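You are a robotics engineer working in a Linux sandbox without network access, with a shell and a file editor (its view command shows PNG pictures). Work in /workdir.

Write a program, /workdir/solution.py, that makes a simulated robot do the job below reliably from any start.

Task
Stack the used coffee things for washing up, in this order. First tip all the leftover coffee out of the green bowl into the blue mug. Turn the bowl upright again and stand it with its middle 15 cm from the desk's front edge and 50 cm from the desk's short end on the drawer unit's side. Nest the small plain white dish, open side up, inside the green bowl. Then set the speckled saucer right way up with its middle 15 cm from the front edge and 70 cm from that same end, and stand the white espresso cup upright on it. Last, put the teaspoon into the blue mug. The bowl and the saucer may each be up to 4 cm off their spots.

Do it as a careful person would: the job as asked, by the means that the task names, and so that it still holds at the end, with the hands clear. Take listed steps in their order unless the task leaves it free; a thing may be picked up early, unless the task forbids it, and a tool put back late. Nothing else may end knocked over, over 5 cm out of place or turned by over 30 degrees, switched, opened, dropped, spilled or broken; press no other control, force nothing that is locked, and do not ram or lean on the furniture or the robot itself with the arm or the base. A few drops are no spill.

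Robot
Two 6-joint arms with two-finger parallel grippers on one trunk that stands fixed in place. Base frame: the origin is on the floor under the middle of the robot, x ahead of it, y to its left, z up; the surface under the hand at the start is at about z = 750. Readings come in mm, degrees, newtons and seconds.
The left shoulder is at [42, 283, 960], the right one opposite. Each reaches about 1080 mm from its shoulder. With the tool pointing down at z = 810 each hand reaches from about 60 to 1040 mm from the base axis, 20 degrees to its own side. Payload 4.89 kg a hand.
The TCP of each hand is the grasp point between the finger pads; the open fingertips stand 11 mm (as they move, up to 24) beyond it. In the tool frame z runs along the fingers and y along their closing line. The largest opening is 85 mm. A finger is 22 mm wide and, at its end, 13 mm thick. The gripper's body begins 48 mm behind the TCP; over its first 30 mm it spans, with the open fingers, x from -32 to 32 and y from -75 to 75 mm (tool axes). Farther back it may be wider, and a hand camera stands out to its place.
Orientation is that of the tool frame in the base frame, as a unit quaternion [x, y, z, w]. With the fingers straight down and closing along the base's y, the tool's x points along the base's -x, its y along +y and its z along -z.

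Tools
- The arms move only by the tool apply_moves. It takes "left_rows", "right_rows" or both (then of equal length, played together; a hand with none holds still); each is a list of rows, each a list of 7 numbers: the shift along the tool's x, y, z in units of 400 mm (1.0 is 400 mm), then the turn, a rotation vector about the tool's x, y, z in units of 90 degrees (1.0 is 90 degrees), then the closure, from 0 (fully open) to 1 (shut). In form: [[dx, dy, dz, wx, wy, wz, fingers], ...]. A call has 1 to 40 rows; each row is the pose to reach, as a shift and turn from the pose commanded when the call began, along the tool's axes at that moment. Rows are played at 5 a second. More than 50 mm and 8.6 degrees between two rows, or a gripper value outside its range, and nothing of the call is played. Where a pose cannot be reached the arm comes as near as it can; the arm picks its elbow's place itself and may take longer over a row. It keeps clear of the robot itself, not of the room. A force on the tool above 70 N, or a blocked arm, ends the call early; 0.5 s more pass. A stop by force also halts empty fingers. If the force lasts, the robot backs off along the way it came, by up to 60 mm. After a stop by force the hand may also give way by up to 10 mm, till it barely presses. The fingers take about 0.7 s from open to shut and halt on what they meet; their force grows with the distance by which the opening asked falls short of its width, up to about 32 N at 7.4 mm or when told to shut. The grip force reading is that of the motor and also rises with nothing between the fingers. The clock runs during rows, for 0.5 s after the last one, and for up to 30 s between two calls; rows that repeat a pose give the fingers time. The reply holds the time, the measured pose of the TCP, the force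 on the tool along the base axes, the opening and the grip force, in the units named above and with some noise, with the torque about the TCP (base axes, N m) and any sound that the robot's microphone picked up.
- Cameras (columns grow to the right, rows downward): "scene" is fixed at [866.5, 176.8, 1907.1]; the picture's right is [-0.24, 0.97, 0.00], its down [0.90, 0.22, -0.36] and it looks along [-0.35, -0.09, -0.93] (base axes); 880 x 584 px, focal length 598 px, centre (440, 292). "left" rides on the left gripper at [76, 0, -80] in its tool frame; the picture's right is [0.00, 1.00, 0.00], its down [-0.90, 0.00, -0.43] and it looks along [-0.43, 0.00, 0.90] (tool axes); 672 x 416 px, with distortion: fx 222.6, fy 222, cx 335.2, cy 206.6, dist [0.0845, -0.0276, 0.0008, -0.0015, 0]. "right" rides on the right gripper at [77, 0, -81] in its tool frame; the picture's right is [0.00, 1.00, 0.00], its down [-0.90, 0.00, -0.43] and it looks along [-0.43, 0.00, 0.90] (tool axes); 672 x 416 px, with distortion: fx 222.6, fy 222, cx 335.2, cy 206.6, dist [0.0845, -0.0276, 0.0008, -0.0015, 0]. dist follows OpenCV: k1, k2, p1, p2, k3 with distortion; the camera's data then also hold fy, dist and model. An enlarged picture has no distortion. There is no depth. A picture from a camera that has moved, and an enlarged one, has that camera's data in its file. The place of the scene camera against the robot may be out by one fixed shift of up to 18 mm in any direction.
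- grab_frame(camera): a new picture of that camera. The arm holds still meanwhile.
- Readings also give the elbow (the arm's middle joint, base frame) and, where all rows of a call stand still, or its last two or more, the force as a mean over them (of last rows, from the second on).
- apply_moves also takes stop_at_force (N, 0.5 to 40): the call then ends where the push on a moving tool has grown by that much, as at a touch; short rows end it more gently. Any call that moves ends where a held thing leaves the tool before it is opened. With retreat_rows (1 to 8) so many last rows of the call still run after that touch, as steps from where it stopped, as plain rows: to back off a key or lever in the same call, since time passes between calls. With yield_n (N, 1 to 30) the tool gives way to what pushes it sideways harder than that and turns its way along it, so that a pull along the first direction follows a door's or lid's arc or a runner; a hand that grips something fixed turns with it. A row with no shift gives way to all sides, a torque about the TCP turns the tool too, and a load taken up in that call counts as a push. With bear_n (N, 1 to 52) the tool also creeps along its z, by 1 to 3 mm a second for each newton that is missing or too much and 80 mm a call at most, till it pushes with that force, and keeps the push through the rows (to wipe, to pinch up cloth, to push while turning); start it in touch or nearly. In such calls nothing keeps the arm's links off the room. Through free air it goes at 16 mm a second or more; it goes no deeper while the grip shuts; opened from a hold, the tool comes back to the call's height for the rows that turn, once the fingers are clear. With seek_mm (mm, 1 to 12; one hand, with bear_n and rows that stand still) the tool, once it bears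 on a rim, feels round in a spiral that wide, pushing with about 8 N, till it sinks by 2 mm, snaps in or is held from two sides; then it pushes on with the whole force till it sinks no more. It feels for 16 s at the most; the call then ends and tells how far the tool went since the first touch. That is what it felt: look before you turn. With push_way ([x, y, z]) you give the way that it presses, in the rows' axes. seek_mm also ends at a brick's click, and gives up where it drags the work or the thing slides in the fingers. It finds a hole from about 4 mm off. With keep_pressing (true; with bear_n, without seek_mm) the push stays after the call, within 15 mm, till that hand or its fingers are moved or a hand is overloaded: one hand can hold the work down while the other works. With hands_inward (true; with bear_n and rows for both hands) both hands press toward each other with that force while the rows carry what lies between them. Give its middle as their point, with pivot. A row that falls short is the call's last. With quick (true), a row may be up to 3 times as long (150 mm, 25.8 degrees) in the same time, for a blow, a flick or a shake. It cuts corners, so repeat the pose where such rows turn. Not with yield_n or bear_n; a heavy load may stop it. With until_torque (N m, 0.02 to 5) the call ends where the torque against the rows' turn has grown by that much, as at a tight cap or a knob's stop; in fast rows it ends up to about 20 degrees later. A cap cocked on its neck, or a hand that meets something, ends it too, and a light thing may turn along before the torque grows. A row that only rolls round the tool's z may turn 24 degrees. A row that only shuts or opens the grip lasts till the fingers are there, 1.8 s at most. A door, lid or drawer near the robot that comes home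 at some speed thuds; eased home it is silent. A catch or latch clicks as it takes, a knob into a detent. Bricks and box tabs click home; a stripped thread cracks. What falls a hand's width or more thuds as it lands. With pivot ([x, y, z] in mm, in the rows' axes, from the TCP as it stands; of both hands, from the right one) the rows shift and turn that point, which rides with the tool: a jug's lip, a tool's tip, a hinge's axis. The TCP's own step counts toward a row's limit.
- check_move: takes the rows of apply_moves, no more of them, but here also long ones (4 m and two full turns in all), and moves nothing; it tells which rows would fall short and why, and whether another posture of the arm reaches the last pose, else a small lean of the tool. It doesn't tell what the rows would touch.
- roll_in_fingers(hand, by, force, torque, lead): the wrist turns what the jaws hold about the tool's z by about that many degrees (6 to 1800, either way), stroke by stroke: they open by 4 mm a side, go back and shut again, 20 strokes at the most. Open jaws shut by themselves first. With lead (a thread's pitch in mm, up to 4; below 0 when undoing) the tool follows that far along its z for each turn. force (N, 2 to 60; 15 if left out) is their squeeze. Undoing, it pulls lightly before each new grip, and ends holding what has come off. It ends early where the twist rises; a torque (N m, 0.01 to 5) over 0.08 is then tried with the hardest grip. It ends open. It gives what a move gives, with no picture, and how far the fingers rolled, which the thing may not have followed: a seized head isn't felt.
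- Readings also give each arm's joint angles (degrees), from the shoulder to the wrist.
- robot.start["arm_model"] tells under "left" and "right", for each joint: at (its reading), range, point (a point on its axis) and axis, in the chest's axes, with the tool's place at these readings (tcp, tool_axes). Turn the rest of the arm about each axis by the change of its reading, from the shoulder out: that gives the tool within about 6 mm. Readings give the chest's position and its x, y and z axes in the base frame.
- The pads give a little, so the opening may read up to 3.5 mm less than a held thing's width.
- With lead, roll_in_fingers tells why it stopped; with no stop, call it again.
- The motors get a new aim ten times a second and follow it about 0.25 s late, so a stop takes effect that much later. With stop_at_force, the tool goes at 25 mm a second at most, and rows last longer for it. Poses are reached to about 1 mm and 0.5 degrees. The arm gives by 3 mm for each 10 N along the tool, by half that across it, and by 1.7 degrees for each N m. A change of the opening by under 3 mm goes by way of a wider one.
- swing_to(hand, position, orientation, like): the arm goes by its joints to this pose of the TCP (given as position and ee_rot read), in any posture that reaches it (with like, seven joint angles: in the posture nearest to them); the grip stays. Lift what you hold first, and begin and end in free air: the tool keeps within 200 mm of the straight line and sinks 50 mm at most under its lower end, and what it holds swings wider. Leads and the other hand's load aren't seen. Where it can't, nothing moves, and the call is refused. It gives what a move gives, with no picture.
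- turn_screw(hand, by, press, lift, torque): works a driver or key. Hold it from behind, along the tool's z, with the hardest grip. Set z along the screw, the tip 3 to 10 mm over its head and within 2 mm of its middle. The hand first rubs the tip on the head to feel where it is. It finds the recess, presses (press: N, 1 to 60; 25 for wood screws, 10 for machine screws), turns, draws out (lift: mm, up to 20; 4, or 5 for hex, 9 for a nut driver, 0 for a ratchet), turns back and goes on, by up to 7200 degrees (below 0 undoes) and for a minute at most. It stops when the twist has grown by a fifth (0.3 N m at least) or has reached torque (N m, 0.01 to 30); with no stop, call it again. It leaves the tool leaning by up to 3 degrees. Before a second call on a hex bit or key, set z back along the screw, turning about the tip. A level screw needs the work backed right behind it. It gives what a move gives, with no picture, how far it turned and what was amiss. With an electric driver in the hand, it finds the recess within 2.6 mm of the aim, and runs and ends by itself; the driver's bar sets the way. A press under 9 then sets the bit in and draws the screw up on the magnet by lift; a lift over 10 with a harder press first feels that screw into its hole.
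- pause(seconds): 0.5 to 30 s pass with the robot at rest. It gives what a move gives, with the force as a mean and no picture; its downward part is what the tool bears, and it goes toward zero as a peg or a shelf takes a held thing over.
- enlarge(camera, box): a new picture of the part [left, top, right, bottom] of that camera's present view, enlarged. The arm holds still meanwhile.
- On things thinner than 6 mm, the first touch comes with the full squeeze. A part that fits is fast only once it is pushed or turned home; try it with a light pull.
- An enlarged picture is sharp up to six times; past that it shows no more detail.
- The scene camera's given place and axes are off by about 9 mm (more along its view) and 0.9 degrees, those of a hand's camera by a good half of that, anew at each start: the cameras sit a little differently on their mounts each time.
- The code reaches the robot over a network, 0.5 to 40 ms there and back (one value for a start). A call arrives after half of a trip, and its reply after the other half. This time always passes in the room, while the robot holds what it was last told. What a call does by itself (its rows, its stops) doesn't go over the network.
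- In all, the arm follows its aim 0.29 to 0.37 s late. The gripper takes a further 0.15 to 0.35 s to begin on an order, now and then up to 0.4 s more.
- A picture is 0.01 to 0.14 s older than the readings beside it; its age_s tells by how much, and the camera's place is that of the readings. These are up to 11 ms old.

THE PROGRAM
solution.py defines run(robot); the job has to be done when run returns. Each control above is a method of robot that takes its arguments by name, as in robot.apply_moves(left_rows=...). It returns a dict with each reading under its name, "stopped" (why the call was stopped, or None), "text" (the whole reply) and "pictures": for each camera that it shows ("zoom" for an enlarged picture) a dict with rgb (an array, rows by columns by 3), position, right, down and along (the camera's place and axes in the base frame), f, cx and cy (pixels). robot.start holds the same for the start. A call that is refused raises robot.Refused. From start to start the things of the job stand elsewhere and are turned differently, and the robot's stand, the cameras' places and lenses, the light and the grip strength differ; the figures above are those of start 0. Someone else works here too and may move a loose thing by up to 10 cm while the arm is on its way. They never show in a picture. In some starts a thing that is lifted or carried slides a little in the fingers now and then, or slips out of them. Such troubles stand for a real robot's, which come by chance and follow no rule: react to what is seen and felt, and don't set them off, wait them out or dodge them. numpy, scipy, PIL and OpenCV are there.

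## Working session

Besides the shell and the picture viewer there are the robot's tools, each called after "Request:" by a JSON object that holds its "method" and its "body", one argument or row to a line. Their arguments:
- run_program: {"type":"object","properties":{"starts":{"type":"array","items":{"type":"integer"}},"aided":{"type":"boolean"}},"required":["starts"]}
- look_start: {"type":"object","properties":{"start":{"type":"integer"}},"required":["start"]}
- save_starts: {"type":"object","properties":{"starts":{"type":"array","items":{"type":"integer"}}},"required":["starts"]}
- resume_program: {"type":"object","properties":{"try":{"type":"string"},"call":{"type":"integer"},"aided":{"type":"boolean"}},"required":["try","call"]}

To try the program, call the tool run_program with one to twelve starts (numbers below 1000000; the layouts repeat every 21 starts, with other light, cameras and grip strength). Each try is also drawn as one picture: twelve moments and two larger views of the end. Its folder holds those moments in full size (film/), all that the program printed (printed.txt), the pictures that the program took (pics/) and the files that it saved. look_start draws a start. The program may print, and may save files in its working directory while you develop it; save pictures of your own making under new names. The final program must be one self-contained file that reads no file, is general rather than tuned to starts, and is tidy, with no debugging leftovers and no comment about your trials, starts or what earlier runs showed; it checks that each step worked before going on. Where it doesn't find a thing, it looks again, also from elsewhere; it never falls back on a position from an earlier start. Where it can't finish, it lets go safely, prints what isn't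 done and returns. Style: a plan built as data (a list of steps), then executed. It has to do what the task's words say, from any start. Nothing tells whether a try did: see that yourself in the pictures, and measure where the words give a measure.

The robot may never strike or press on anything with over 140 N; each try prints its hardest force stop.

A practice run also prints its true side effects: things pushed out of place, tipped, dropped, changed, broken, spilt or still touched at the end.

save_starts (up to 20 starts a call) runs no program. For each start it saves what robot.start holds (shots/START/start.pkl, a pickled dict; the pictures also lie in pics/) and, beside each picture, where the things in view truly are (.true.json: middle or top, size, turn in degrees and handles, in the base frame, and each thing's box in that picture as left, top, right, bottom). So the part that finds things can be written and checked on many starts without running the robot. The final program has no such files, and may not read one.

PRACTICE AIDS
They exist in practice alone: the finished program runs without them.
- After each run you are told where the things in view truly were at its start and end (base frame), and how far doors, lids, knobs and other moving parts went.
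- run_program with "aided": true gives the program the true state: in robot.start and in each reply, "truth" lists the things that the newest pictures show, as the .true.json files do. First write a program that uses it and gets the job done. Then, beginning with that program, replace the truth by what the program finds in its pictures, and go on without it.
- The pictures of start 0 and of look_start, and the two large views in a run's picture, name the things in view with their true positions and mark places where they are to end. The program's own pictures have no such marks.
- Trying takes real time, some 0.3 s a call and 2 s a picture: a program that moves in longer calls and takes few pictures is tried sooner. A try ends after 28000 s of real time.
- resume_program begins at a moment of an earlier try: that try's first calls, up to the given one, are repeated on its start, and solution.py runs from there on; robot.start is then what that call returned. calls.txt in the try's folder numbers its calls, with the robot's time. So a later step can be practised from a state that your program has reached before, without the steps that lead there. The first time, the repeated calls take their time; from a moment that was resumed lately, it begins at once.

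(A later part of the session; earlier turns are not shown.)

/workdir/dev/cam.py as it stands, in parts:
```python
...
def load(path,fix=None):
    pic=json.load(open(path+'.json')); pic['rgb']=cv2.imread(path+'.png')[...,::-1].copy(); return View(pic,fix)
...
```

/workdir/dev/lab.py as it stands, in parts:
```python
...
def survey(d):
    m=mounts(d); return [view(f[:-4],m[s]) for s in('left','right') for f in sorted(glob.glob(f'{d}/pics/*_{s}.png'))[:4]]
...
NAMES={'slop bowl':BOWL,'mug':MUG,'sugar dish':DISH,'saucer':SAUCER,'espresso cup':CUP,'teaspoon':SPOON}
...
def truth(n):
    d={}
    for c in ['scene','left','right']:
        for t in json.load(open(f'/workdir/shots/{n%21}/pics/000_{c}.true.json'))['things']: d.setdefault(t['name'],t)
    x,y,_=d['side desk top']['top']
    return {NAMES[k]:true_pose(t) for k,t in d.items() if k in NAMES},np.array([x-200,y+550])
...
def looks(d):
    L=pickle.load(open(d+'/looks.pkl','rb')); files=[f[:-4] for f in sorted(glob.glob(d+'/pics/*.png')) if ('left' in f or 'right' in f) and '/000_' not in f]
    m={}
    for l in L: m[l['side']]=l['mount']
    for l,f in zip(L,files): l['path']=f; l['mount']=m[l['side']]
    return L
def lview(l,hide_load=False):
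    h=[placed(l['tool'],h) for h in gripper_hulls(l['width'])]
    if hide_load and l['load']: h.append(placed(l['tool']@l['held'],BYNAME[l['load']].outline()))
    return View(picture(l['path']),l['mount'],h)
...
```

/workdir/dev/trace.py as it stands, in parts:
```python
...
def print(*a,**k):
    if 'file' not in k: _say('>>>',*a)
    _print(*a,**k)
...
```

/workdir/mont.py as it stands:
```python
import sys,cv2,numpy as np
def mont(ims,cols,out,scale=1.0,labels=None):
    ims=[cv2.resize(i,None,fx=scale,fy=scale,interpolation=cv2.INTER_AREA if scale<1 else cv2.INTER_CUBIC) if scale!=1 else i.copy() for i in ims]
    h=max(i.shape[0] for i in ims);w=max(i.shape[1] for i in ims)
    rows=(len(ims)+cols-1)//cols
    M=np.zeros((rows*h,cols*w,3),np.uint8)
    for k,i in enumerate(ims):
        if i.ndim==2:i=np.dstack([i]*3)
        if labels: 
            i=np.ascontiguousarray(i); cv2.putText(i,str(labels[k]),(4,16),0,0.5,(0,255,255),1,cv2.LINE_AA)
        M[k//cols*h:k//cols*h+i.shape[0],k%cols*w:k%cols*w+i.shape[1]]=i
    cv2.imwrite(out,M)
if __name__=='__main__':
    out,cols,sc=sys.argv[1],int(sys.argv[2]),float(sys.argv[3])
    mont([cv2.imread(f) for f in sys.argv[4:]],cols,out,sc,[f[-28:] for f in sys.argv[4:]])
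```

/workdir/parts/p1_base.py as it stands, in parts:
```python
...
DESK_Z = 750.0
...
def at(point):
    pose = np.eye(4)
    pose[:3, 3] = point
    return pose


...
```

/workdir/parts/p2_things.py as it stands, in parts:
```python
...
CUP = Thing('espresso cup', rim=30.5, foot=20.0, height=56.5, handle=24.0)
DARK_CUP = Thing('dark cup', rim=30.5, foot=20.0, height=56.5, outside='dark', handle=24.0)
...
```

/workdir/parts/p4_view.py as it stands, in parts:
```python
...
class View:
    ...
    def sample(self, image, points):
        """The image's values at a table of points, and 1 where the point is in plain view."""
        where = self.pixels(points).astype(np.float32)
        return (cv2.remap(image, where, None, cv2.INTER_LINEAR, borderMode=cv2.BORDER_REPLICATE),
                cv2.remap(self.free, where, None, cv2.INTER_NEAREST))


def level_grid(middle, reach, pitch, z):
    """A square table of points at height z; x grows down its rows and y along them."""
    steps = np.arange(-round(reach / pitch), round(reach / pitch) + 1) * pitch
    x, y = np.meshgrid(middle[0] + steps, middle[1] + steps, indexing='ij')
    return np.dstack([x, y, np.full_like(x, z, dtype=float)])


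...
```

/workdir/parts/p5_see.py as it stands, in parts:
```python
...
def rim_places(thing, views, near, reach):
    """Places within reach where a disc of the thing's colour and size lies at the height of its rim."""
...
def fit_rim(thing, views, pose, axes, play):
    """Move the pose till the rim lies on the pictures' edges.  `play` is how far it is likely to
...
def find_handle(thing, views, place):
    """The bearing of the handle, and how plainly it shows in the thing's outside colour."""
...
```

```bash
cd /workdir; cat parts/p8_cell.py parts/p9_plan.py
```

```text
# ---------------------------------------------------------------- the robot at the desk

# Where each hand looks from at first: depth, distance from the desk's end, height, yaw, lean.
OUTLOOKS = {'right': [(130, 900, 330, 0, 0), (390, 800, 310, -80, 0), (340, 720, 290, 15, 18)],
            'left': [(80, 330, 350, 0, 0), (390, 620, 310, 80, 0), (340, 520, 290, -15, 18)]}
SEARCH_REACH = 130.0


class Cell:
    """The two hands, and what is known about the desk and the things on it."""

    def __init__(self, robot):
        self.robot, self.readings = robot, dict(robot.start)
        self.left, self.right = self.hands = [Hand(self, 'left'), Hand(self, 'right')]
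        self.corner = None
        self.clutter = np.array([[800, 0, 700, DESK_Z + 130]])     # until the desk has been looked at
        self.where = {}

    def call(self, control, **arguments):
        try:
            reply = getattr(self.robot, control)(**arguments)
        except self.robot.Refused as refusal:
            raise Trouble(f'{control} was refused: {refusal}') from refusal
        self.readings.update(reply)
        return reply

    def spot(self, depth, along, height=0.0):
        """The point that far behind the desk's front edge, from its drawer end, and over its top."""
        return np.array([self.corner[0] + depth, self.corner[1] - along, DESK_Z + height])

    def other(self, hand):
        return self.right if hand is self.left else self.left

    def holder(self, thing):
        return next((hand for hand in self.hands if hand.load is thing), None)

    # ------------------------------------------------------------ room to move

    def rest(self, hand):
        return downward([390, 350, DESK_Z + 350] if hand is self.left else [330, -560, DESK_Z + 370])

    def send_to_rest(self, hand):
        if not hand.load and np.linalg.norm((hand.pose - self.rest(hand))[:3, 3]) > 70:
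            hand.travel(self.rest(hand))

    def obstacles(self, hand, without=(), other_resting=False):
        other = self.other(hand)
        pose = self.rest(other) if other_resting and not other.load else other.pose
        posts = [post for thing, place in self.where.items()
                 if thing not in without and not self.holder(thing) for post in thing.posts(place)]
        boxes = [np.sort([self.spot(*corner) for corner in np.transpose(box)], 0)
                 for box in KEEP_OUT.values() if self.corner is not None]
        return Obstacles(np.vstack([self.clutter, *posts]), np.reshape(boxes, (-1, 2, 3)),
                         other.balls(pose[None], FULL_OPENING, other.load, other.held)[0][0])

    def best_way(self, hand, ways, opening, without, load=None, held=None):
        """Which of the ways, each a row of tool poses, the arm manages best, and a mark for it
        that is below zero if it does not manage any."""
        count, length = ways.shape[:2]
        balls, joints = hand.balls(ways.reshape(-1, 4, 4), opening, load, held)
        ease = hand.arm.ease(joints).reshape(count, length).min(1)
        joints = np.nan_to_num(joints.reshape(count, length, 6))
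        sound = (ease > 2) & (np.abs(np.diff(joints, axis=1)).max((1, 2), initial=0) < 90)
        if not sound.any():
            return 0, -1000.0
        balls = balls[np.repeat(sound, length)]
        over_desk = (balls[:, :BALLS_BEFORE_FINGERS, 2] - balls[:, :BALLS_BEFORE_FINGERS, 3]).min(1) - DESK_Z
        gaps = np.full(count, -99.0)
        gaps[sound] = np.minimum(self.obstacles(hand, without, True).gap(balls), over_desk).reshape(-1, length).min(1)
        travel = np.abs(joints[:, 0] - hand.arm.joints(hand.pose[None])).max(1)
        marks = 20 + np.minimum(gaps, 25) + np.minimum(gaps, 8) + 0.4 * np.minimum(ease, 30) - 0.03 * travel
        marks = np.where(gaps > 0, marks, gaps - 500)
        return marks.argmax(), marks.max()

    # ------------------------------------------------------------ looking

    def tour(self, hand, shift=0.0):
        """Pictures from the hand's outlooks."""
        self.send_to_rest(self.other(hand))
        hand.set_fingers(FULL_OPENING)
        snaps = []
        for depth, along, height, yaw, lean in OUTLOOKS[hand.side]:
            hand.travel(downward(self.spot(depth - shift, along + shift, height), yaw, lean))
            snaps.append(hand.snap())
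        return snaps

    def survey(self, attempt):
        """Measure the desk, set the cameras right and find every thing."""
        self.left.travel(raised(self.rest(self.left), 30 * attempt))
        self.corner = find_corner([self.left.look()])
        views = []
        for hand in (self.right, self.left):
            snaps = self.tour(hand, 35 * attempt)
            hand.mount = calibrate([View(picture, hulls=hulls) for picture, hulls in snaps])
            views += [View(picture, hand.mount, hulls) for picture, hulls in snaps]
        self.corner = find_corner(views[3:])
        for thing in (BOWL, MUG, DISH, SAUCER, CUP, DARK_CUP, SPOON):
            self.notice(thing, views, self.spot(380, 720), 430)
        self.clutter = find_clutter(views, self.corner, self.where)

    def notice(self, thing, views, near, reach):
        """Note where the views show the thing; False if they do not show it."""
        facing = bearing(self.where[thing][:3, 0]) if thing in self.where else 0
        pose = find(thing, views, at(near) @ turn(UP, facing), reach)
        if pose is not None:
            self.where[thing] = pose
        return pose is not None

    def glance(self, hand, thing):
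        """Look for the thing about its last known place, from where the hand is."""
        hulls = [placed(hand.pose @ hand.held, hand.load.outline())] if hand.load else []
        return self.notice(thing, [hand.look(hulls)], self.where[thing][:3, 3], SEARCH_REACH)

    def look_over(self, point):
        """A view from over the point, by a hand that is free."""
        eye = point + UP * 200
        ways = np.array([[downward(eye - heading(yaw) * 20, yaw, lean)] for yaw in ALL_ROUND for lean in (0, 15)])
        hand, (index, mark) = max(((hand, self.best_way(hand, ways, FULL_OPENING, ()))
                                   for hand in self.hands if not hand.load),
                                  key=lambda choice: choice[1][1] - apart(choice[0].pose[:3, 3], point) / 40)
        if mark < 0:
            raise Trouble('no hand gets a view of the place')
        self.send_to_rest(self.other(hand))
        hand.travel(ways[index, 0])
        return hand.look()

    def search(self, thing):
        """Look for a thing that is not where it was: over that place, then all over the desk."""
        if thing in self.where:
            near = self.where[thing][:3, 3]
            if self.notice(thing, [self.look_over(near)], [*near[:2], DESK_Z], 200):
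                return
        for hand in self.hands:
            if not hand.load:
                views = [View(picture, hand.mount, hulls) for picture, hulls in self.tour(hand, 25)]
                if self.notice(thing, views, self.spot(380, 720), 430):
                    return
        for hand in self.hands:
            self.send_to_rest(hand)
        overview = View(self.call('grab_frame', camera='scene')['pictures']['scene'])
        if not self.notice(thing, [overview], self.spot(380, 720), 430):
            raise Trouble(f'the {thing.name} is nowhere to be seen')

    def place_of(self, thing):
        if thing not in self.where:
            self.search(thing)
        return self.where[thing]

    # ------------------------------------------------------------ taking and leaving things

    def choose_grip(self, thing, uses, without):
        """The hand, grip and spin that best take the thing and then go one of the ways in `uses`."""
        choices = []
        for hand, grip in itertools.product(self.hands, GRIPS[thing]):
            ways = spun(self.place_of(thing), grip.spins, [grip.hover, grip.entry, grip.pose])
            index, mark = self.best_way(hand, ways, grip.opening, [thing, *without])
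            if mark > 0:
                mark += self.best_way(hand, uses @ grip.pose, grip.opening, [thing, *without])[1] - grip.cost
            choices.append((mark, hand, grip, grip.spins[index]))
        mark, *choice = max(choices, key=lambda choice: choice[0])
        if mark < 0:
            raise Trouble(f'there is no room to take the {thing.name}')
        return choice

    def fetch(self, thing, uses, without=()):
        """Take the thing and lift it clear; gives the hand that holds it."""
        if self.holder(thing):
            return self.holder(thing)
        for _ in range(4):
            hand, grip, spin = self.choose_grip(thing, uses, without)
            aimed = self.where[thing]
            self.send_to_rest(self.other(hand))
            hand.opening = grip.opening
            hand.travel(aimed @ turn(UP, spin) @ grip.hover)
            if not self.glance(hand, thing):
                self.search(thing)
            elif apart(aimed[:3, 3], self.where[thing][:3, 3]) < 10 and angle_between(aimed, self.where[thing]) < 15:
                self.take(hand, thing, grip, self.where[thing] @ turn(UP, spin))
                return hand
        raise Trouble(f'the {thing.name} does not stay in one place')

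    def take(self, hand, thing, grip, base):
        entry, pose = base @ grip.entry, base @ grip.pose
        hand.follow(entry, STEADY)
        if grip.on_desk:
            if not hand.follow(raised(entry, pose[2, 3] - entry[2, 3] - 9), CREEP, touch=3):
                raise Trouble('the fingers did not feel the desk')
            if hand.pose[2, 3] > pose[2, 3] + 4:
                raise Trouble(f'the fingers met something beside the {thing.name}')
            pose = raised(pose, hand.pose[2, 3] + 2.5 - pose[2, 3])
            hand.follow([raised(hand.pose, 2.5), pose], CREEP)
        elif hand.follow(pose, GENTLE, touch=3):
            raise Trouble(f'the fingers met something on their way to the {thing.name}')
        hand.set_fingers(grip.squeeze)
        hand.load, hand.grip = thing, grip
        hand.held = inverse(hand.pose) @ (self.where[thing] if thing is CUP else base)
        self.check_hold(hand)
        hand.follow(raised(hand.pose, 24), GENTLE)
        self.check_hold(hand)

    def check_hold(self, hand, view=None):
        """Make sure that the load is still there, and see how it sits in the fingers."""
        thing, (least, most) = hand.load, hand.grip.widths
        if not least < hand.reading('width') < most:
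            raise Trouble(f'the {thing.name} is not in the fingers')
        if view:
            pinch = hand.pose @ at(UP * (fingertip(hand.reading('width')) - 10))
            pose, share = fit_rim(thing, [view], hand.pose @ hand.held, pinch, np.array([1.5, 0.7, 3, 1.2, 4, 0.3]))
            if share > 0.6:
                hand.held = inverse(hand.pose) @ pose

    def bring(self, hand, ways, without):
        """Carry the load to the beginning of the best of its ways; gives that way's index."""
        index, mark = self.best_way(hand, ways @ inverse(hand.held), hand.grip.opening, without, hand.load, hand.held)
        if mark < 0:
            raise Trouble(f'there is no room to bring the {hand.load.name}')
        self.send_to_rest(self.other(hand))
        hand.travel(ways[index, 0] @ inverse(hand.held))
        self.check_hold(hand)
        return index

    def release(self, hand):
        """Open the fingers and draw them out the way they came in."""
        thing, grip = hand.load, hand.grip
        self.where[thing] = hand.pose @ hand.held
        base = hand.pose @ inverse(grip.pose)
        hand.load = hand.grip = hand.held = None
        hand.set_fingers(grip.opening)
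        hand.follow(base @ grip.entry, GENTLE)
        hand.follow(base @ grip.hover, STEADY)

    def set_down(self, hand, target):
        """Lower the load upright till it stands at the target, and leave it there."""
        thing = hand.load
        pose = target @ inverse(hand.held)
        hand.follow(raised(pose, min(hand.pose[2, 3] - pose[2, 3], 70)), GENTLE)
        hand.follow(raised(pose, -10), GENTLE, touch=3)
        if thing is SAUCER:
            hand.load = None
            hand.set_fingers(14)
            hand.follow(raised(pose, 1), CREEP, touch=5)
            hand.load = thing
        self.release(hand)
        self.where[thing] = target

    def recover(self):
        """After a trouble: give up a load that is lost, and bring empty fingers up into free air."""
        for hand in self.hands:
            self.call('pause', seconds=0.5)
            if hand.load and not hand.grip.widths[0] < hand.reading('width') < hand.grip.widths[1]:
                fallen = hand.pose @ hand.held
                self.where[hand.load] = at([*fallen[:2, 3], DESK_Z]) @ turn(UP, bearing(fallen[:3, 0]))
                opening, hand.load = hand.grip.opening, None
                hand.set_fingers(opening)
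            if not hand.load and hand.pose[2, 3] < DESK_Z + 130:
                hand.follow(raised(hand.pose, DESK_Z + 130 - hand.pose[2, 3]), GENTLE)

    def let_go(self):
        """Leave whatever is held on the nearest free place, and bring the hands to rest."""
        for hand in self.hands:
            if hand.load:
                places = level_grid(self.spot(260, 650), 160, 80, DESK_Z).reshape(-1, 3)
                ways = np.concatenate([spun(at(place), ALL_ROUND[::3], [at(28 * UP), np.eye(4)]) for place in places])
                self.set_down(hand, ways[self.bring(hand, ways, ()), -1])
        for hand in self.hands:
            self.send_to_rest(hand)


# ---------------------------------------------------------------- the steps

@dataclass
class Pour:
    """Tip all that is in the bowl into the mug; the bowl stays in the hand, upright again."""
    thing: Thing
    into: Thing
    emptied: bool = False

    # The bowl's tilt, and how far its lip is then past the mug's middle.  Coffee that runs
    # slowly creeps back along the outside, so the lip begins well over the middle.
    READY = [(0, -45), (20, -35), (40, -20)]
    FLOW = [(50, 14), (60, 15), (72, 10), (85, 5), (108, 0)]

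    def __str__(self):
        return f'tip the coffee out of the {self.thing.name} into the {self.into.name}'

    def tilted(self, stages, gap):
        """Poses of the bowl, lip toward -x, in the mug's frame; its lowest point clears the rim by the gap."""
        tilts, reaches = np.transpose(stages)
        poses = []
        for tilt in np.linspace(tilts[0], tilts[-1], int(np.ptp(tilts) / 5) + 1):
            pose = (at(-X * np.interp(tilt, tilts, reaches)) @ turn(Y, -tilt)
                    @ at(X * self.thing.rim - UP * self.thing.height))
            poses.append(raised(pose, self.into.height + gap - placed(pose, self.thing.outline())[:, 2].min()))
        return np.array(poses)

    def do(self, cell):
        ready, flow = self.tilted(self.READY, 18), self.tilted(self.FLOW, 5)
        ways = spun(at(cell.place_of(self.into)[:3, 3]), ALL_ROUND, [*ready[::4], *flow[::3], flow[-1]])
        hand = cell.fetch(self.thing, ways, [self.into])
        cell.check_hold(hand, hand.look())
        aimed = cell.where[self.into][:3, 3]
        spin = turn(UP, ALL_ROUND[cell.bring(hand, ways, [self.into])])
        hand.follow(at(aimed) @ spin @ ready @ inverse(hand.held), STEADY)
        cell.check_hold(hand, hand.look())
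        seen = cell.glance(hand, self.into)
        if not seen or apart(aimed, cell.where[self.into][:3, 3]) > 25:
            hand.follow(at(aimed) @ spin @ ready[::-1] @ inverse(hand.held), STEADY)
            if not seen:
                cell.search(self.into)
            raise Trouble(f'the {self.into.name} is not where it was')
        base, to_tool = at(cell.where[self.into][:3, 3]) @ spin, inverse(hand.held)
        hand.follow(base @ flow[0] @ to_tool, GENTLE)
        hand.follow(base @ flow @ to_tool, (9, 1.7))
        cell.call('pause', seconds=2.5)
        hand.follow(base @ flow[::-1] @ to_tool, STEADY)
        hand.follow(base @ ready[::-1] @ to_tool, STEADY)
        view = hand.look()
        cell.check_hold(hand, view)
        self.emptied = is_empty(self.thing, view, hand.pose @ hand.held)

    def done(self, cell):
        return self.emptied


@dataclass
class Stand:
    """Stand a thing upright on a spot of the desk."""
    thing: Thing
    depth: float
    along: float

    def __str__(self):
        return (f'stand the {self.thing.name} {self.depth / 10:g} cm from the front edge '
                f'and {self.along / 10:g} cm from the end')

    def do(self, cell):
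        ways = spun(at(cell.spot(self.depth, self.along)), ALL_ROUND, [at(28 * UP), np.eye(4)])
        hand = cell.fetch(self.thing, ways)
        target = ways[cell.bring(hand, ways, ()), -1]
        if self.thing is not SAUCER:
            cell.check_hold(hand, hand.look())
        cell.set_down(hand, target)

    def done(self, cell):
        spot = cell.spot(self.depth, self.along)
        return (cell.notice(self.thing, [cell.look_over(spot)], spot, SEARCH_REACH)
                and apart(cell.where[self.thing][:3, 3], spot) < 25)


@dataclass
class Stack:
    """Stand a thing upright on the middle of another one's bottom."""
    thing: Thing
    onto: Thing

    def __str__(self):
        return f'stand the {self.thing.name} in the {self.onto.name}'

    def seat(self, cell):
        return cell.place_of(self.onto)[:3, 3] + UP * FLOOR

    def do(self, cell):
        aimed = self.seat(cell)
        ways = spun(at(aimed), ALL_ROUND, [at(UP * (self.onto.height + 16)), np.eye(4)])
        hand = cell.fetch(self.thing, ways, [self.onto])
        spin = ALL_ROUND[cell.bring(hand, ways, [self.onto])]
        cell.check_hold(hand, hand.look())
        cell.set_down(hand, at(self.seat(cell)) @ turn(UP, spin))

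    def done(self, cell):
        seat = self.seat(cell)
        return (cell.notice(self.thing, [cell.look_over(seat)], seat, 40)
                and apart(cell.where[self.thing][:3, 3], seat) < 12)


@dataclass
class Insert:
    """Put the spoon into the mug, bowl first."""
    thing: Spoon
    into: Thing

    def __str__(self):
        return f'put the {self.thing.name} into the {self.into.name}'

    def do(self, cell):
        slant = turn(Y, 68) @ at(-X * self.thing.length / 2)
        over, inside = at(UP * (self.into.height + 20)) @ slant, at([15, 0, 22]) @ slant
        ways = spun(at(cell.place_of(self.into)[:3, 3]), ALL_ROUND, [over, inside])
        hand = cell.fetch(self.thing, ways, [self.into])
        way = ways[cell.bring(hand, ways, [self.into])]
        hand.look()
        hand.follow(way[-1] @ inverse(hand.held), GENTLE, touch=3)
        hand.load = None
        hand.set_fingers(20)
        del cell.where[self.thing]
        hand.follow([hand.pose @ at(-25 * UP), raised(hand.pose @ at(-50 * UP), 50)], GENTLE)

    def done(self, cell):
        mug = cell.place_of(self.into)[:3, 3]
        return holds_spoon(self.into, cell.look_over(mug + UP * 50), mug)


PLAN = [
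    Pour(BOWL, into=MUG),
    Stand(BOWL, depth=150, along=500),
    Stack(DISH, onto=BOWL),
    Stand(SAUCER, depth=150, along=700),
    Stack(CUP, onto=SAUCER),
    Insert(SPOON, into=MUG),
]


def attempt(cell, what, action, tries):
    """Repeat the action, which is given the count of its failures, till it reports success."""
    for failures in range(tries):
        try:
            if action(failures):
                return True
            print(f'{what}: the check shows that it is not done')
        except Trouble as trouble:
            print(f'{what}: {trouble}')
            with contextlib.suppress(Trouble):
                cell.recover()
    return False


def run(robot):
    cell = Cell(robot)
    left_over = list(PLAN)
    if attempt(cell, 'look over the desk', lambda failures: cell.survey(failures) or True, 3):
        while left_over and attempt(cell, left_over[0], lambda _: left_over[0].do(cell) or left_over[0].done(cell), 3):
            print(f'done: {left_over.pop(0)}')
    attempt(cell, 'let go', lambda _: cell.let_go() or True, 3)
    for step in left_over:
        print(f'NOT DONE: {step}')
```

```bash
cd /workdir; cat dev/lab.py dev/trace.py dev/fake.py dev/t14.py dev/t15.py dev/t13.py; ls runs; ls runs/012_start4; cat runs/012_start4/trace.txt | head -80
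```

```text
import sys,json,glob,os,re,time,pickle
sys.path[:0]=['/workdir']
import numpy as np,cv2
from mont import mont
src=''.join(open(f).read() for f in sorted(glob.glob('/workdir/parts/p[1-6]*.py')))
exec(compile(src,'parts','exec'))
def picture(path):
    pic=json.load(open(path+'.json')); pic['rgb']=cv2.imread(path+'.png')[...,::-1].copy(); return pic
CAM=frame([76.5,0,-80.5],unit([-.9027,0,-.4303]),unit([-.4303,0,.9027]))
def view(path,mount=np.zeros(6),opening=85):
    p=picture(path)
    if 'scene' in path: return View(p)
    a=unit(p['along']); tool=frame(p['position'],unit(np.cross(a,p['right'])),a)@inverse(CAM)
    v=View(p,mount,[placed(tool,h) for h in gripper_hulls(opening)]); v.tool=tool; v.path=path
    return v
def mounts(d):
    f=d+'/mounts.pkl'
    if not os.path.exists(f):
        pickle.dump({s:calibrate([view(f[:-4]) for f in sorted(glob.glob(f'{d}/pics/*_{s}.png'))[:4]]) for s in('left','right')},open(f,'wb'))
    return pickle.load(open(f,'rb'))
def survey(d):
    m=mounts(d); return [view(f[:-4],m[s]) for s in('left','right') for f in sorted(glob.glob(f'{d}/pics/*_{s}.png'))[:4]]
def grey(a,lo=0,hi=1): return np.dstack([np.uint8(np.clip((a-lo)/(hi-lo),0,1)*255)]*3)
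NAMES={'slop bowl':BOWL,'mug':MUG,'sugar dish':DISH,'saucer':SAUCER,'espresso cup':CUP,'teaspoon':SPOON}
def true_pose(t):
    th=NAMES[t['name']]; p=at([*t['centre'][:2],t['foot_top_z'][0]])@turn(UP,t['yaw'])
    return p@at(-X*getattr(th,'handle',0)/2)
def truth(n):
    d={}
    for c in ['scene','left','right']:
        for t in json.load(open(f'/workdir/shots/{n%21}/pics/000_{c}.true.json'))['things']: d.setdefault(t['name'],t)
    x,y,_=d['side desk top']['top']
    return {NAMES[k]:true_pose(t) for k,t in d.items() if k in NAMES},np.array([x-200,y+550])
def draw(v,pts,im=None,col=(0,255,255)):
    im=v.rgb[...,::-1].copy() if im is None else im
    for u in v.pixels(np.asarray(pts)).reshape(-1,2): cv2.circle(im,(int(u[0]*16),int(u[1]*16)),14,col,-1,cv2.LINE_AA,4)
    return im
BYNAME={t.name:t for t in (BOWL,MUG,DISH,SAUCER,CUP,DARK_CUP,SPOON)}
def looks(d):
    L=pickle.load(open(d+'/looks.pkl','rb')); files=[f[:-4] for f in sorted(glob.glob(d+'/pics/*.png')) if ('left' in f or 'right' in f) and '/000_' not in f]
    m={}
    for l in L: m[l['side']]=l['mount']
    for l,f in zip(L,files): l['path']=f; l['mount']=m[l['side']]
    return L
def lview(l,hide_load=False):
    h=[placed(l['tool'],h) for h in gripper_hulls(l['width'])]
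    if hide_load and l['load']: h.append(placed(l['tool']@l['held'],BYNAME[l['load']].outline()))
    return View(picture(l['path']),l['mount'],h)
def ltruth(l,th):
    c=[t for t in l['truth'] or [] if NAMES.get(t['name']) is th and 'yaw' in t and 'foot_top_z' in t]
    if th is CUP and len(c)>1: c.sort(key=lambda t:-apart(t['centre'],l['where']['dark cup'][:3,3]) if 'dark cup' in l['where'] else 0)
    return c[0] if c else None
def shown(l,things=()):
    v=lview(l); im=v.rgb[...,::-1].copy(); im[v.free==0,0]=np.minimum(im[v.free==0,0],200)+40
    if l['load']: draw(v,placed(l['tool']@l['held'],BYNAME[l['load']].outline()[:16]),im,(255,255,0))
    for th in things:
        if th.name in l['where']: draw(v,placed(l['where'][th.name],th.outline()[:16]),im)
    return im
def sheet(d,idx,things=(),cols=3,scale=0.75,out='v/a.png'):
    L=looks(d); mont([shown(L[i],things) for i in idx],cols,out,scale,[str(i) for i in idx])


# ================================================================ development trace
import pickle as _pickle, time as _time
_LOG=open('trace.txt','w'); _CELL=[None]; _TRUE={}; _LOOKS=[]
_NAMES={'slop bowl':BOWL,'mug':MUG,'sugar dish':DISH,'saucer':SAUCER,'espresso cup':CUP,'teaspoon':SPOON}
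def _say(*a):
    print('%6.1f'%_CELL[0].readings['t'],*a,file=_LOG,flush=True)
_print=print
def print(*a,**k):
    if 'file' not in k: _say('>>>',*a)
    _print(*a,**k)
def _r(v,n=1): return np.round(np.asarray(v,float),n).tolist()
def _note_truth(reply):
    for t in reply.get('truth') or []:
        th=_NAMES.get(t['name'])
        if th and 'centre' in t and 'yaw' in t:
            if th is CUP and _CELL[0].corner is not None and apart(t['centre'],_CELL[0].spot(565,700))<15: continue
            _TRUE[th]=t
def _true(th):
    t=_TRUE.get(th)
    if not t: return None
    return np.array(t['centre'])-heading(t['yaw'])*getattr(th,'handle',0)/2
_call=Cell.call
def _traced_call(self,control,**kw):
    _CELL[0]=self
    r=_call(self,control,**kw); _note_truth(r)
    if control=='grab_frame' and kw['camera']!='scene':
        h=self.left if kw['camera']=='left' else self.right
        _LOOKS.append(dict(side=h.side,t=self.readings['t'],tool=h.pose,width=h.reading('width'),mount=h.mount,load=h.load and h.load.name,held=h.held,eye=r['pictures'][h.side]['position'],where={k.name:v for k,v in self.where.items()},truth=r.get('truth'),corner=self.corner))
        _pickle.dump(_LOOKS,open('looks.pkl','wb'))
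    elif control!='grab_frame':
        for h in self.hands:
            if h.side+'_rows' in kw or (control=='pause' and h.load):
                _say('   ',h.side[0],control[:5],len(kw.get(h.side+'_rows',[])),_r(h.reading('position'),0),'w',h.reading('width'),'ff',h.reading('finger_force'),'F',h.reading('wrist_force'),(r['stopped'] or '')[:110], *[l for l in r['text'].split('\n') if 'sound' in l.lower() or 'heard' in l.lower()])
    return r
Cell.call=_traced_call
def _wrap(owner,name,after):
    get=(lambda:globals()[name]) if owner is None else (lambda:getattr(owner,name)); f=get()
    def g(*a,**k):
        t=_time.process_time(); r=f(*a,**k); after(r,_time.process_time()-t,*a,**k); return r
    globals().__setitem__(name,g) if owner is None else setattr(owner,name,g)
def _after_find(r,dt,th,*a):
    tr=_true(th)
    _say('find',th.name,'look',len(_LOOKS)-1,'%.1fs'%dt,None if r is None else (_r(r[:3,3]),round(bearing(r[:3,0]))),'' if tr is None or r is None else 'err %s yaw %d tilt %s'%(_r(r[:2,3]-tr[:2]),wrapped(bearing(r[:3,0])-_TRUE[th]['yaw']),_TRUE[th].get('tilt')))
_wrap(None,'find',_after_find)
_wrap(None,'find_corner',lambda r,dt,*a:_say('corner',_r(r)))
_wrap(None,'calibrate',lambda r,dt,*a:_say('mount',_r(r,2)))
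_wrap(Cell,'choose_grip',lambda r,dt,c,th,*a:_say('grip',th.name,r[0].side,'#',[g is r[1] for g in GRIPS[th]].index(True),'spin',r[2],'%.1fs'%dt))
def _after_hold(r,dt,c,h,view=None):
    if view:
        p=h.pose@h.held; nom=h.grip.pose@h.held; tr=_true(h.load); mid=placed(p,UP*h.load.height/2)
        _say('hold',h.load.name,'look',len(_LOOKS)-1,'off',_r(nom[:3,3]),'tilt',round(tilt_of(nom),1),'' if tr is None else 'err %s tilt %.1f true %s'%(_r(mid-tr),tilt_of(p),_TRUE[h.load].get('tilt')))
_wrap(Cell,'check_hold',_after_hold)
"""kinematic stand-in for the robot: moves the TCP as told"""
import pickle,json,numpy as np
from scipy.spatial.transform import Rotation as Rot
class Fake:
    class Refused(Exception): pass
    def __init__(s,n):
        s.start=pickle.load(open(f'/workdir/shots/{n}/start.pkl','rb')); d={}
        for c in ['scene','left','right']:
            for t in json.load(open(f'/workdir/shots/{n}/pics/000_{c}.true.json'))['things']: d.setdefault(t['name'],t)
        s.start['truth']=list(d.values()); s.st=dict(s.start); s.calls=0
    def apply_moves(s,stop_at_force=None,**kw):
        s.calls+=1
        for k,rows in kw.items():
            h=k[:-5]; rows=np.array(rows); assert len(rows)<=40
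            p=np.array(s.st[h+'_position']); R=Rot.from_quat(s.st[h+'_ee_rot'])
            P=np.vstack([[0,0,0],rows[:,:3]*400]); Q=Rot.from_rotvec(np.vstack([[0,0,0],rows[:,3:6]*90]),degrees=True)
            assert np.linalg.norm(np.diff(P,axis=0),axis=1).max()<50 and np.degrees((Q[:-1].inv()*Q[1:]).magnitude()).max()<8.6
            s.st[h+'_position']=list(p+R.apply(P[-1])); s.st[h+'_ee_rot']=list((R*Q[-1]).as_quat()); s.st[h+'_width']=85*(1-rows[-1,6])
        s.st['t']+=0.5+0.2*len(rows); s.st['stopped']=None
        return dict(s.st)
    def grab_frame(s,camera): return {'pictures':s.start['pictures']}
    def pause(s,seconds): s.st['t']+=seconds; return dict(s.st)
# plans the whole job on a kinematic stand-in, with true places instead of pictures
exec(open('/workdir/dev/lab.py').read()); sys.path.insert(0,'/workdir/dev'); import fake
exec(compile(''.join(open(f).read() for f in sorted(glob.glob('/workdir/parts/p[7-9]*.py'))),'job','exec'))
vs=survey('runs/011_start4'); T4,c4=truth(4); mid=np.array([c4[0]+380,c4[1]-720,DESK_Z]); T4[DARK_CUP]=find(DARK_CUP,vs,at(mid),430); CL=find_clutter(vs,c4,T4)
def go(n,change=None):
    f=fake.Fake(n); T,c=truth(n); d=np.r_[c-c4,0]; T[DARK_CUP]=at(d)@T4[DARK_CUP]; out=[]
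    if change: change(T)
    class C(Cell):
        def survey(s,a):
            s.corner=c; s.where=dict(T); s.clutter=CL+[*d,0]
            for h in s.hands: s.call('pause',seconds=0); s.send_to_rest(h)
        def notice(s,*a): return True
        def check_hold(s,*a): pass
        def choose_grip(s,th,*a):
            r=Cell0.choose_grip(s,th,*a); out.append('%s:%s%d/%d'%(th.name.split()[-1],r[0].side[0],[g is r[1] for g in GRIPS[th]].index(True),r[2])); return r
    Hand.look=lambda *a:None
    def follow(s,path,pace,touch=None):
        if touch and pace is CREEP and not s.load and s.opening>20: F0(s,raised(path,6.5),pace); return True
        if touch and s.load and s.load is not SPOON: path=raised(path,10)
        r=F0(s,path,pace); f.st[s.side+'_width']=s.cell.readings[s.side+'_width']=np.mean(s.grip.widths) if s.load else s.opening; return r
    Hand.follow=follow; globals()['Cell']=C; globals()['print']=lambda *a:out.append(str(a[0])) if not str(a[0]).startswith('done') else 0
    globals()['is_empty']=globals()['holds_spoon']=lambda *a:True
    t=time.time(); run(f); P0(n,'%ds %dcalls cpu %d'%(f.st['t'],f.calls,time.time()-t),*out,flush=True)
Cell0,F0,P0=Cell,Hand.follow,print
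if __name__=='__main__':
    for n in map(int,sys.argv[1:]): go(n)
exec(open('/workdir/dev/lab.py').read()); exec(open('parts/p7_grips.py').read())
d='runs/012_start4'; L=looks(d); vs=[lview(l) for l in L[1:7]]; T,c=truth(4); mid=np.array([c[0]+380,c[1]-720,DESK_Z])
for pl,sc in rim_places(DARK_CUP,vs,mid,430): print(pl,sc,find_handle(DARK_CUP,vs,pl),find_handle(CUP,vs,pl))
for i in (10,11,17,21): print((find(MUG,[lview(L[i],True)],T[MUG],130)-T[MUG])[:2,3])
for i in (8,9,15,16,19,20):
    l=L[i]; g=GRIPS[BOWL][0]; t=ltruth(l,BOWL)
    p,sh=fit_rim(BOWL,[lview(l)],l['tool']@inverse(g.pose),l['tool']@at(UP*14),np.array([1.5, 0.7, 3, 1.2, 4, 0.3]))
    print(i,(g.pose@inverse(l['tool'])@p)[:3,3].round(1),round(sh,2),(placed(p,UP*29)-t['centre']).round(1),(placed(l['tool']@inverse(g.pose),UP*29)-t['centre']).round(1),round(tilt_of(p),1),t['tilt'])
exec(open('/workdir/dev/lab.py').read())
ims=[]
for d in sorted(glob.glob('runs/011_start*')):
    n=int(d.split('start')[1]); T,c=truth(n); vs=survey(d)
    print(n,'corner',find_corner([view(vs[1].path)])-c,find_corner(vs[:4])-c)
    mid=np.array([c[0]+380,c[1]-720,DESK_Z])
    for th,p in T.items():
        t=time.time()
        if th is SPOON:
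            q,sc=find_spoon(vs,mid,420); print('  spoon',(q-p)[:2,3].round(1),round(wrapped(bearing(q[:3,0])-bearing(p[:3,0]))),round(sc,2),round(time.time()-t,1))
            print('     single',[(lambda q,sc:(round(apart(q[:3,3],p[:3,3]),1),round(wrapped(bearing(q[:3,0])-bearing(p[:3,0]))),round(float(sc),2)))(*find_spoon([v],p[:3,3]+[20,30,0],120)) for v in (vs[2],vs[3],vs[6],vs[7])]); continue
        out=[]
        if th is not CUP: continue
        for pl,sc in rim_places(th,vs,mid,420)[:2]:
            q,sh=fit_rim(th,vs,at(pl),(3,3,0,0,0)); a,h=find_handle(th,vs,q[:3,3]) if th.handle else (0,1)
            out.append('%s sc %.2f sh %.2f h %.0f %.2f'%((q-p)[:2,3].round(1),sc,sh,wrapped(a-bearing(p[:3,0])) if th.handle else 0,h))
        print('  ',th.name,*out,round(time.time()-t,1),sep=' | ')
    known=[q for th,p in T.items() for q in th.posts(p)]
    P=find_clutter(vs,c,T); g=level_grid(mid,420,1.6,DESK_Z); v=view(glob.glob(d+'/pics/021_scene.png')[0][:-4]); im=v.sample(v.rgb,g)[0][...,::-1].copy()
    for x,y,r,top in P: cv2.circle(im,(int((y-g[0,0,1])/1.6),int((x-g[0,0,0])/1.6)),3,[int(k) for k in cv2.applyColorMap(np.uint8([[(top-750)*3.4]]),cv2.COLORMAP_JET)[0,0]],-1)
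    print(len(P)); ims.append(im)
mont(ims,3,'v/a.png')
003_start0
004_start0
005_start0
006_start0
007_start0
008_start0
009_start0
011_start10
011_start4
011_start8
012_start4
calls.txt
film
film.png
looks.pkl
pics
printed.txt
solution.py
trace.txt
   2.2     l apply 7 [390.0, 351.0, 1100.0] w 85.3 ff 0.3 F [0.6, 0.8, 0.0] 
   2.2 corner [344.2, 650.2]
   3.2     r apply 1 [497.0, -259.0, 1204.0] w 85.3 ff 0.2 F [0.6, -0.5, -0.4] 
   5.1     r apply 6 [474.0, -250.0, 1080.0] w 85.3 ff 0.0 F [0.6, -0.8, -0.2] 
   8.4     r apply 13 [734.0, -149.0, 1060.0] w 85.3 ff 0.1 F [0.5, 0.3, -0.5] 
  12.2     r apply 15 [684.0, -70.0, 1040.0] w 85.3 ff 0.1 F [-0.4, 0.6, -1.0] 
  12.2 mount [-3.94, -3.28, -8.34, -0.18, -0.35, 0.16]
  18.7     r apply 18 [330.0, -560.0, 1118.0] w 85.3 ff 0.0 F [-0.3, 0.9, 0.6] 
  19.5     l apply 1 [390.0, 350.0, 1100.0] w 85.3 ff 0.1 F [-0.3, 0.6, -0.9] 
  21.0     l apply 4 [425.0, 320.0, 1101.0] w 85.3 ff 0.1 F [-0.2, -0.7, -1.0] 
  24.3     l apply 13 [734.0, 30.0, 1060.0] w 85.3 ff 0.0 F [0.0, 0.4, -0.1] 
  28.1     l apply 15 [685.0, 130.0, 1038.0] w 85.3 ff 0.0 F [-0.3, -0.3, 0.0] 
  28.1 mount [3.45, 2.57, 6.32, 0.15, 0.24, -0.59]
  28.1 corner [348.8, 650.2]
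  28.1 find green bowl look 6 1.5s ([669.7, 53.3, 750.0], 0) err [-0.3, -1.7] yaw 90 tilt 0
  28.1 find blue mug look 6 1.4s ([484.1, -253.1, 750.0], -75) err [-1.0, -1.5] yaw 0 tilt 0
  28.1 find white dish look 6 1.1s ([882.7, 208.5, 750.0], 0) err [-2.3, -1.5] yaw 90 tilt 0
  28.1 find saucer look 6 1.3s ([794.4, -76.0, 750.0], 0) err [-0.6, -1.0] yaw 90 tilt 0
  28.1 find espresso cup look 6 1.4s ([919.4, -141.7, 750.0], -130) err [-6.9, -95.8] yaw 29 tilt 0
  28.1 find dark cup look 6 1.5s ([1009.2, -377.8, 750.0], -85) 
  28.1 find teaspoon look 6 6.6s ([916.7, 47.5, 750.0], 168) err [0.7, -1.5] yaw 0 tilt 0
  28.1 grip green bowl right # 0 spin 285.0 0.6s
  49.0     l apply 12 [390.0, 351.0, 1099.0] w 85.3 ff 0.1 F [-0.3, 0.5, 1.3] 
  53.7     r apply 19 [689.0, -18.0, 923.0] w 34.4 ff 0.1 F [-0.4, 0.0, 0.2] 
  53.7 find green bowl look 7 0.1s ([669.1, 54.3, 750.0], 0) err [-0.9, -0.7] yaw 90 tilt 0
  55.7     r apply 6 [687.0, -8.0, 844.0] w 34.4 ff 0.1 F [1.1, -0.4, -0.5] 
  58.2     r apply 7 [684.0, -2.0, 802.0] w 34.4 ff 0.1 F [-1.3, 0.7, -0.2] 
  59.9     r apply 1 [684.0, -2.0, 802.0] w 2.7 ff 19.0 F [0.4, -0.2, 0.1] 
  61.5     r apply 5 [684.0, -2.0, 827.0] w 2.7 ff 19.4 F [0.0, 0.4, -1.4] 
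  61.5 hold green bowl look 8 off [-3.3, -1.0, 1.6] tilt 2.7 err [-1.0, 0.8, -0.7] tilt 2.3 true 1
  67.6     r apply 24 [443.0, -412.0, 914.0] w 2.7 ff 19.1 F [0.2, -1.3, -0.7] 
  70.5     r apply 11 [458.0, -363.0, 974.0] w 2.7 ff 19.3 F [0.5, -0.5, -0.9] 
  70.5 hold green bowl look 9 off [-2.9, 0.6, 2.8] tilt 2.1 err [-0.2, 2.1, -0.7] tilt 41.9 true 41
  70.5 find blue mug look 10 0.1s None 
  73.7     r apply 11 [442.0, -412.0, 914.0] w 2.7 ff 19.2 F [0.0, 0.6, -0.9] 
  78.4     l apply 18 [474.0, -237.0, 951.0] w 85.3 ff 0.0 F [0.1, -0.5, 0.4] 
  78.4 find blue mug look 11 0.4s None 
  79.7     l apply 1 [474.0, -236.0, 951.0] w 85.3 ff 0.0 F [0.4, 0.4, 0.0] 
  83.9     l apply 16 [406.0, 296.0, 1101.0] w 85.3 ff 0.0 F [0.2, -0.6, -0.4] 
  87.4     l apply 13 [713.0, 5.0, 1058.0] w 85.3 ff 0.1 F [-0.1, 0.2, 0.3] 
  91.3     l apply 15 [665.0, 106.0, 1040.0] w 85.3 ff 0.0 F [0.3, 0.4, 0.0] 
  91.3 find blue mug look 14 1.1s None 
  95.9     l apply 12 [389.0, 350.0, 1100.0] w 85.3 ff 0.1 F [-0.1, 0.9, -0.6] 
  95.9 find blue mug look 14 0.4s ([479.7, -257.1, 750.0], -75) err [-5.4, -5.5] yaw 0 tilt 0
  95.9 >>> tip the coffee out of the green bowl into the blue mug: the blue mug is not where it was
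  97.4     r pause 0 [442.0, -412.0, 914.0] w 2.7 ff 18.7 F [0.1, 0.1, -1.2] 
  98.4     r pause 0 [442.0, -412.0, 914.0] w 2.7 ff 18.5 F [0.7, 0.1, -1.3] 
  98.4 hold green bowl look 15 off [0.1, -0.4, 5.1] tilt 2.7 err [-0.9, 0.4, 2.5] tilt 2.4 true 2
  99.7     r apply 1 [439.0, -416.0, 908.0] w 2.7 ff 19.5 F [0.0, -0.1, -1.2] 
 102.6     r apply 11 [451.0, -373.0, 967.0] w 2.7 ff 19.0 F [0.3, -0.5, -1.3] 
 102.6 hold green bowl look 16 off [-0.5, -0.6, 4.6] tilt 1.6 err [-0.4, 1.5, 1.6] tilt 38.1 true 36
 102.6 find blue mug look 17 0.1s None 
 105.7     r apply 11 [440.0, -415.0, 911.0] w 2.7 ff 19.3 F [1.0, 0.0, -1.5] 
 110.4     l apply 18 [471.0, -240.0, 951.0] w 85.3 ff 0.1 F [-0.1, -0.3, 0.0] 
 110.4 find blue mug look 18 0.3s ([484.6, -253.6, 750.0], -75) err [-0.5, -2.0] yaw 0 tilt 0
 110.4 >>> tip the coffee out of the green bowl into the blue mug: the blue mug is not where it was
 111.8     r pause 0 [440.0, -415.0, 911.0] w 2.7 ff 19.6 F [0.0, 0.3, -1.3] 
 112.8     r pause 0 [440.0, -415.0, 911.0] w 2.7 ff 19.9 F [0.6, 0.3, -1.3] 
 112.8 hold green bowl look 19 off [2.0, -1.8, 5.0] tilt 1.1 err [-2.3, -2.1, 2.6] tilt 0.6 true 2
 114.1     r apply 1 [445.0, -409.0, 911.0] w 2.7 ff 19.5 F [-0.5, -0.1, -0.7] 
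 116.8     r apply 11 [456.0, -374.0, 962.0] w 2.7 ff 19.4 F [-1.2, 1.0, -1.3] 
 116.8 hold green bowl look 20 off [4.4, -2.0, 6.3] tilt 1.1 err [-1.5, -1.3, 5.8] tilt 35.2 true 33
 116.8 find blue mug look 21 0.2s None 
 118.2     r apply 12 [455.0, -374.0, 962.0] w 2.7 ff 19.1 F [0.8, 0.5, -1.2] 
 120.1     l apply 5 [480.0, -234.0, 950.0] w 85.3 ff 0.0 F [-0.6, -0.1, -0.1] 
 120.1 find blue mug look 22 0.4s None 
 121.4     l apply 1 [480.0, -234.0, 950.0] w 85.3 ff 0.0 F [-0.2, -0.9, -0.7] 
 125.6     l apply 16 [405.0, 296.0, 1098.0] w 85.3 ff 0.0 F [0.2, -0.7, 0.1] 
 129.2     l apply 13 [715.0, 7.0, 1058.0] w 85.3 ff 0.1 F [0.3, -0.7, -0.1] 
 133.1     l apply 15 [663.0, 105.0, 1042.0] w 85.3 ff 0.2 F [-0.8, 0.9, -0.9] 
 133.1 find blue mug look 25 1.4s None 
 138.1     l apply 12 [392.0, 351.0, 1101.0] w 85.3 ff 0.1 F [0.2, 0.7, 0.3] 
 138.1 find blue mug look 25 0.5s None 
 138.1 >>> tip the coffee out of the green bowl into the blue mug: the blue mug is nowhere to be seen
 139.7     r pause 0 [455.0, -374.0, 962.0] w 2.7 ff 19.6 F [0.3, -0.6, -1.9] 
 140.7     r pause 0 [455.0, -374.0, 962.0] w 2.7 ff 19.0 F [0.1, 0.6, -0.8] 
 144.9     r apply 13 [594.0, -359.0, 822.0] w 2.7 ff 19.4 F [0.4, 0.5, -1.0] 
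 145.8     r apply 1 [594.0, -358.0, 821.0] w 2.7 ff 19.5 F [0.4, 0.3, -1.2] 
 147.0     r apply 6 [594.0, -358.0, 814.0] w 2.7 ff 19.3 F [0.3, 0.0, 0.4] stopped in row 3 (right hand): the force on the tool changed by as much as was asked; the commanded pose now l
 148.5     r apply 1 [594.0, -358.0, 814.0] w 33.6 ff 0.0 F [-0.5, 0.3, -0.1] 
```

View /workdir/start0/pics/000_scene.png

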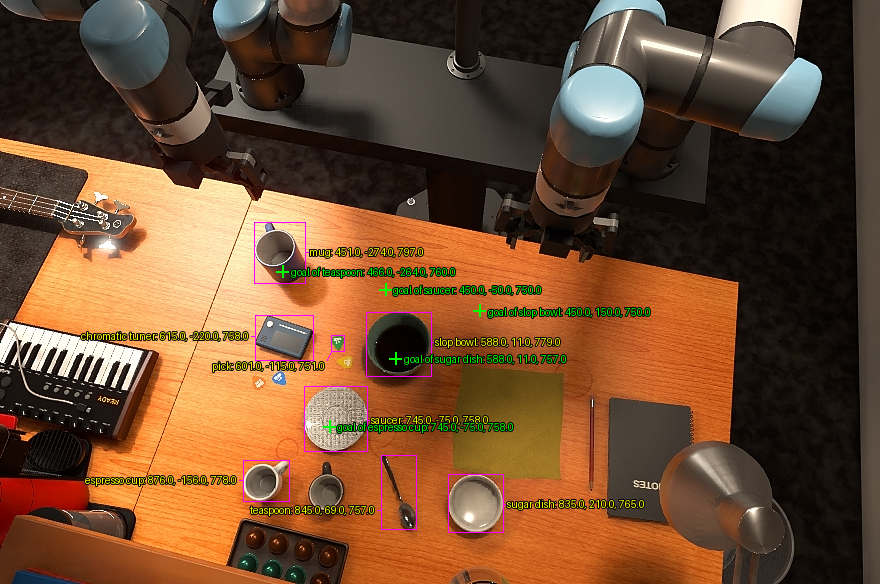

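```bash
cd /workdir; cat > dev/t16.py <<'EOF'
exec(open('/workdir/dev/lab.py').read())
ims=[]
sets=[(int(d.split('start')[1]),survey(d)) for d in sorted(glob.glob('runs/011_start*'))]+[(4,[lview(l) for l in looks('runs/012_start4')[1:7]])]
for n,vs in sets:
    T,c=truth(n); mid=np.array([c[0]+380,c[1]-720,DESK_Z])
    for pl,sc in rim_places(DARK_CUP,vs,mid,430):
        p,sh=fit_rim(CUP,vs,at(pl),at(pl),np.array([3,3,0,0,0,0]))
        print(n,(p[:2,3]-c).round(),round(float(sc),2),round(sh,2),np.round(find_handle(DARK_CUP,vs,pl),2),np.round(find_handle(CUP,vs,pl),2))
    for v in (vs[-1],vs[-2]):
        g=level_grid([c[0]+576,c[1]-730],120,0.8,DESK_Z+40); ims.append(v.sample(v.rgb,g)[0][...,::-1].copy())
mont(ims,4,'v/a.png')
for n in range(21):
    d={}
    for cam in ['scene','left','right']:
        for t in json.load(open(f'/workdir/shots/{n}/pics/000_{cam}.true.json'))['things']: d.setdefault(t['name'],t)
    print(n,[(k,t.get('tilt')) for k,t in d.items() if k in NAMES and t.get('tilt')],end=' ')
EOF
python dev/t16.py
```

```text
10 [ 576. -696.] 0.81 1.0 [200.     0.42] [2.0e+02 1.7e-01]
10 [ 571. -790.] 0.55 0.95 [3.35e+02 2.30e-01] [230.     0.77]
10 [ 537. -795.] 0.35 0.6 [3.5e+02 2.1e-01] [15.    0.92]
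4 [ 575. -698.] 0.8 1.0 [200.     0.44] [200.    0.2]
4 [ 570. -792.] 0.52 0.95 [3.4e+02 3.3e-01] [230.     0.79]
4 [ 537. -796.] 0.34 0.6 [3.45e+02 1.20e-01] [15.    0.92]
8 [ 576. -696.] 0.86 1.0 [200.     0.51] [200.     0.22]
8 [ 570. -791.] 0.57 0.98 [3.55e+02 1.50e-01] [230.     0.76]
8 [ 541. -795.] 0.31 0.6 [40.    0.07] [20.    0.95]
4 [ 575. -697.] 0.8 1.0 [200.     0.36] [200.     0.22]
4 [ 569. -791.] 0.55 0.94 [3.2e+02 1.4e-01] [230.     0.79]
4 [  659. -1028.] 0.4 0.69 [275.     0.66] [305.     0.35]
0 [] 1 [] 2 [] 3 [] 4 [] 5 [] 6 [] 7 [] 8 [] 9 [] 10 [] 11 [] 12 [] 13 [] 14 [] 15 [] 16 [] 17 [] 18 [] 19 [] 20 [] 
```

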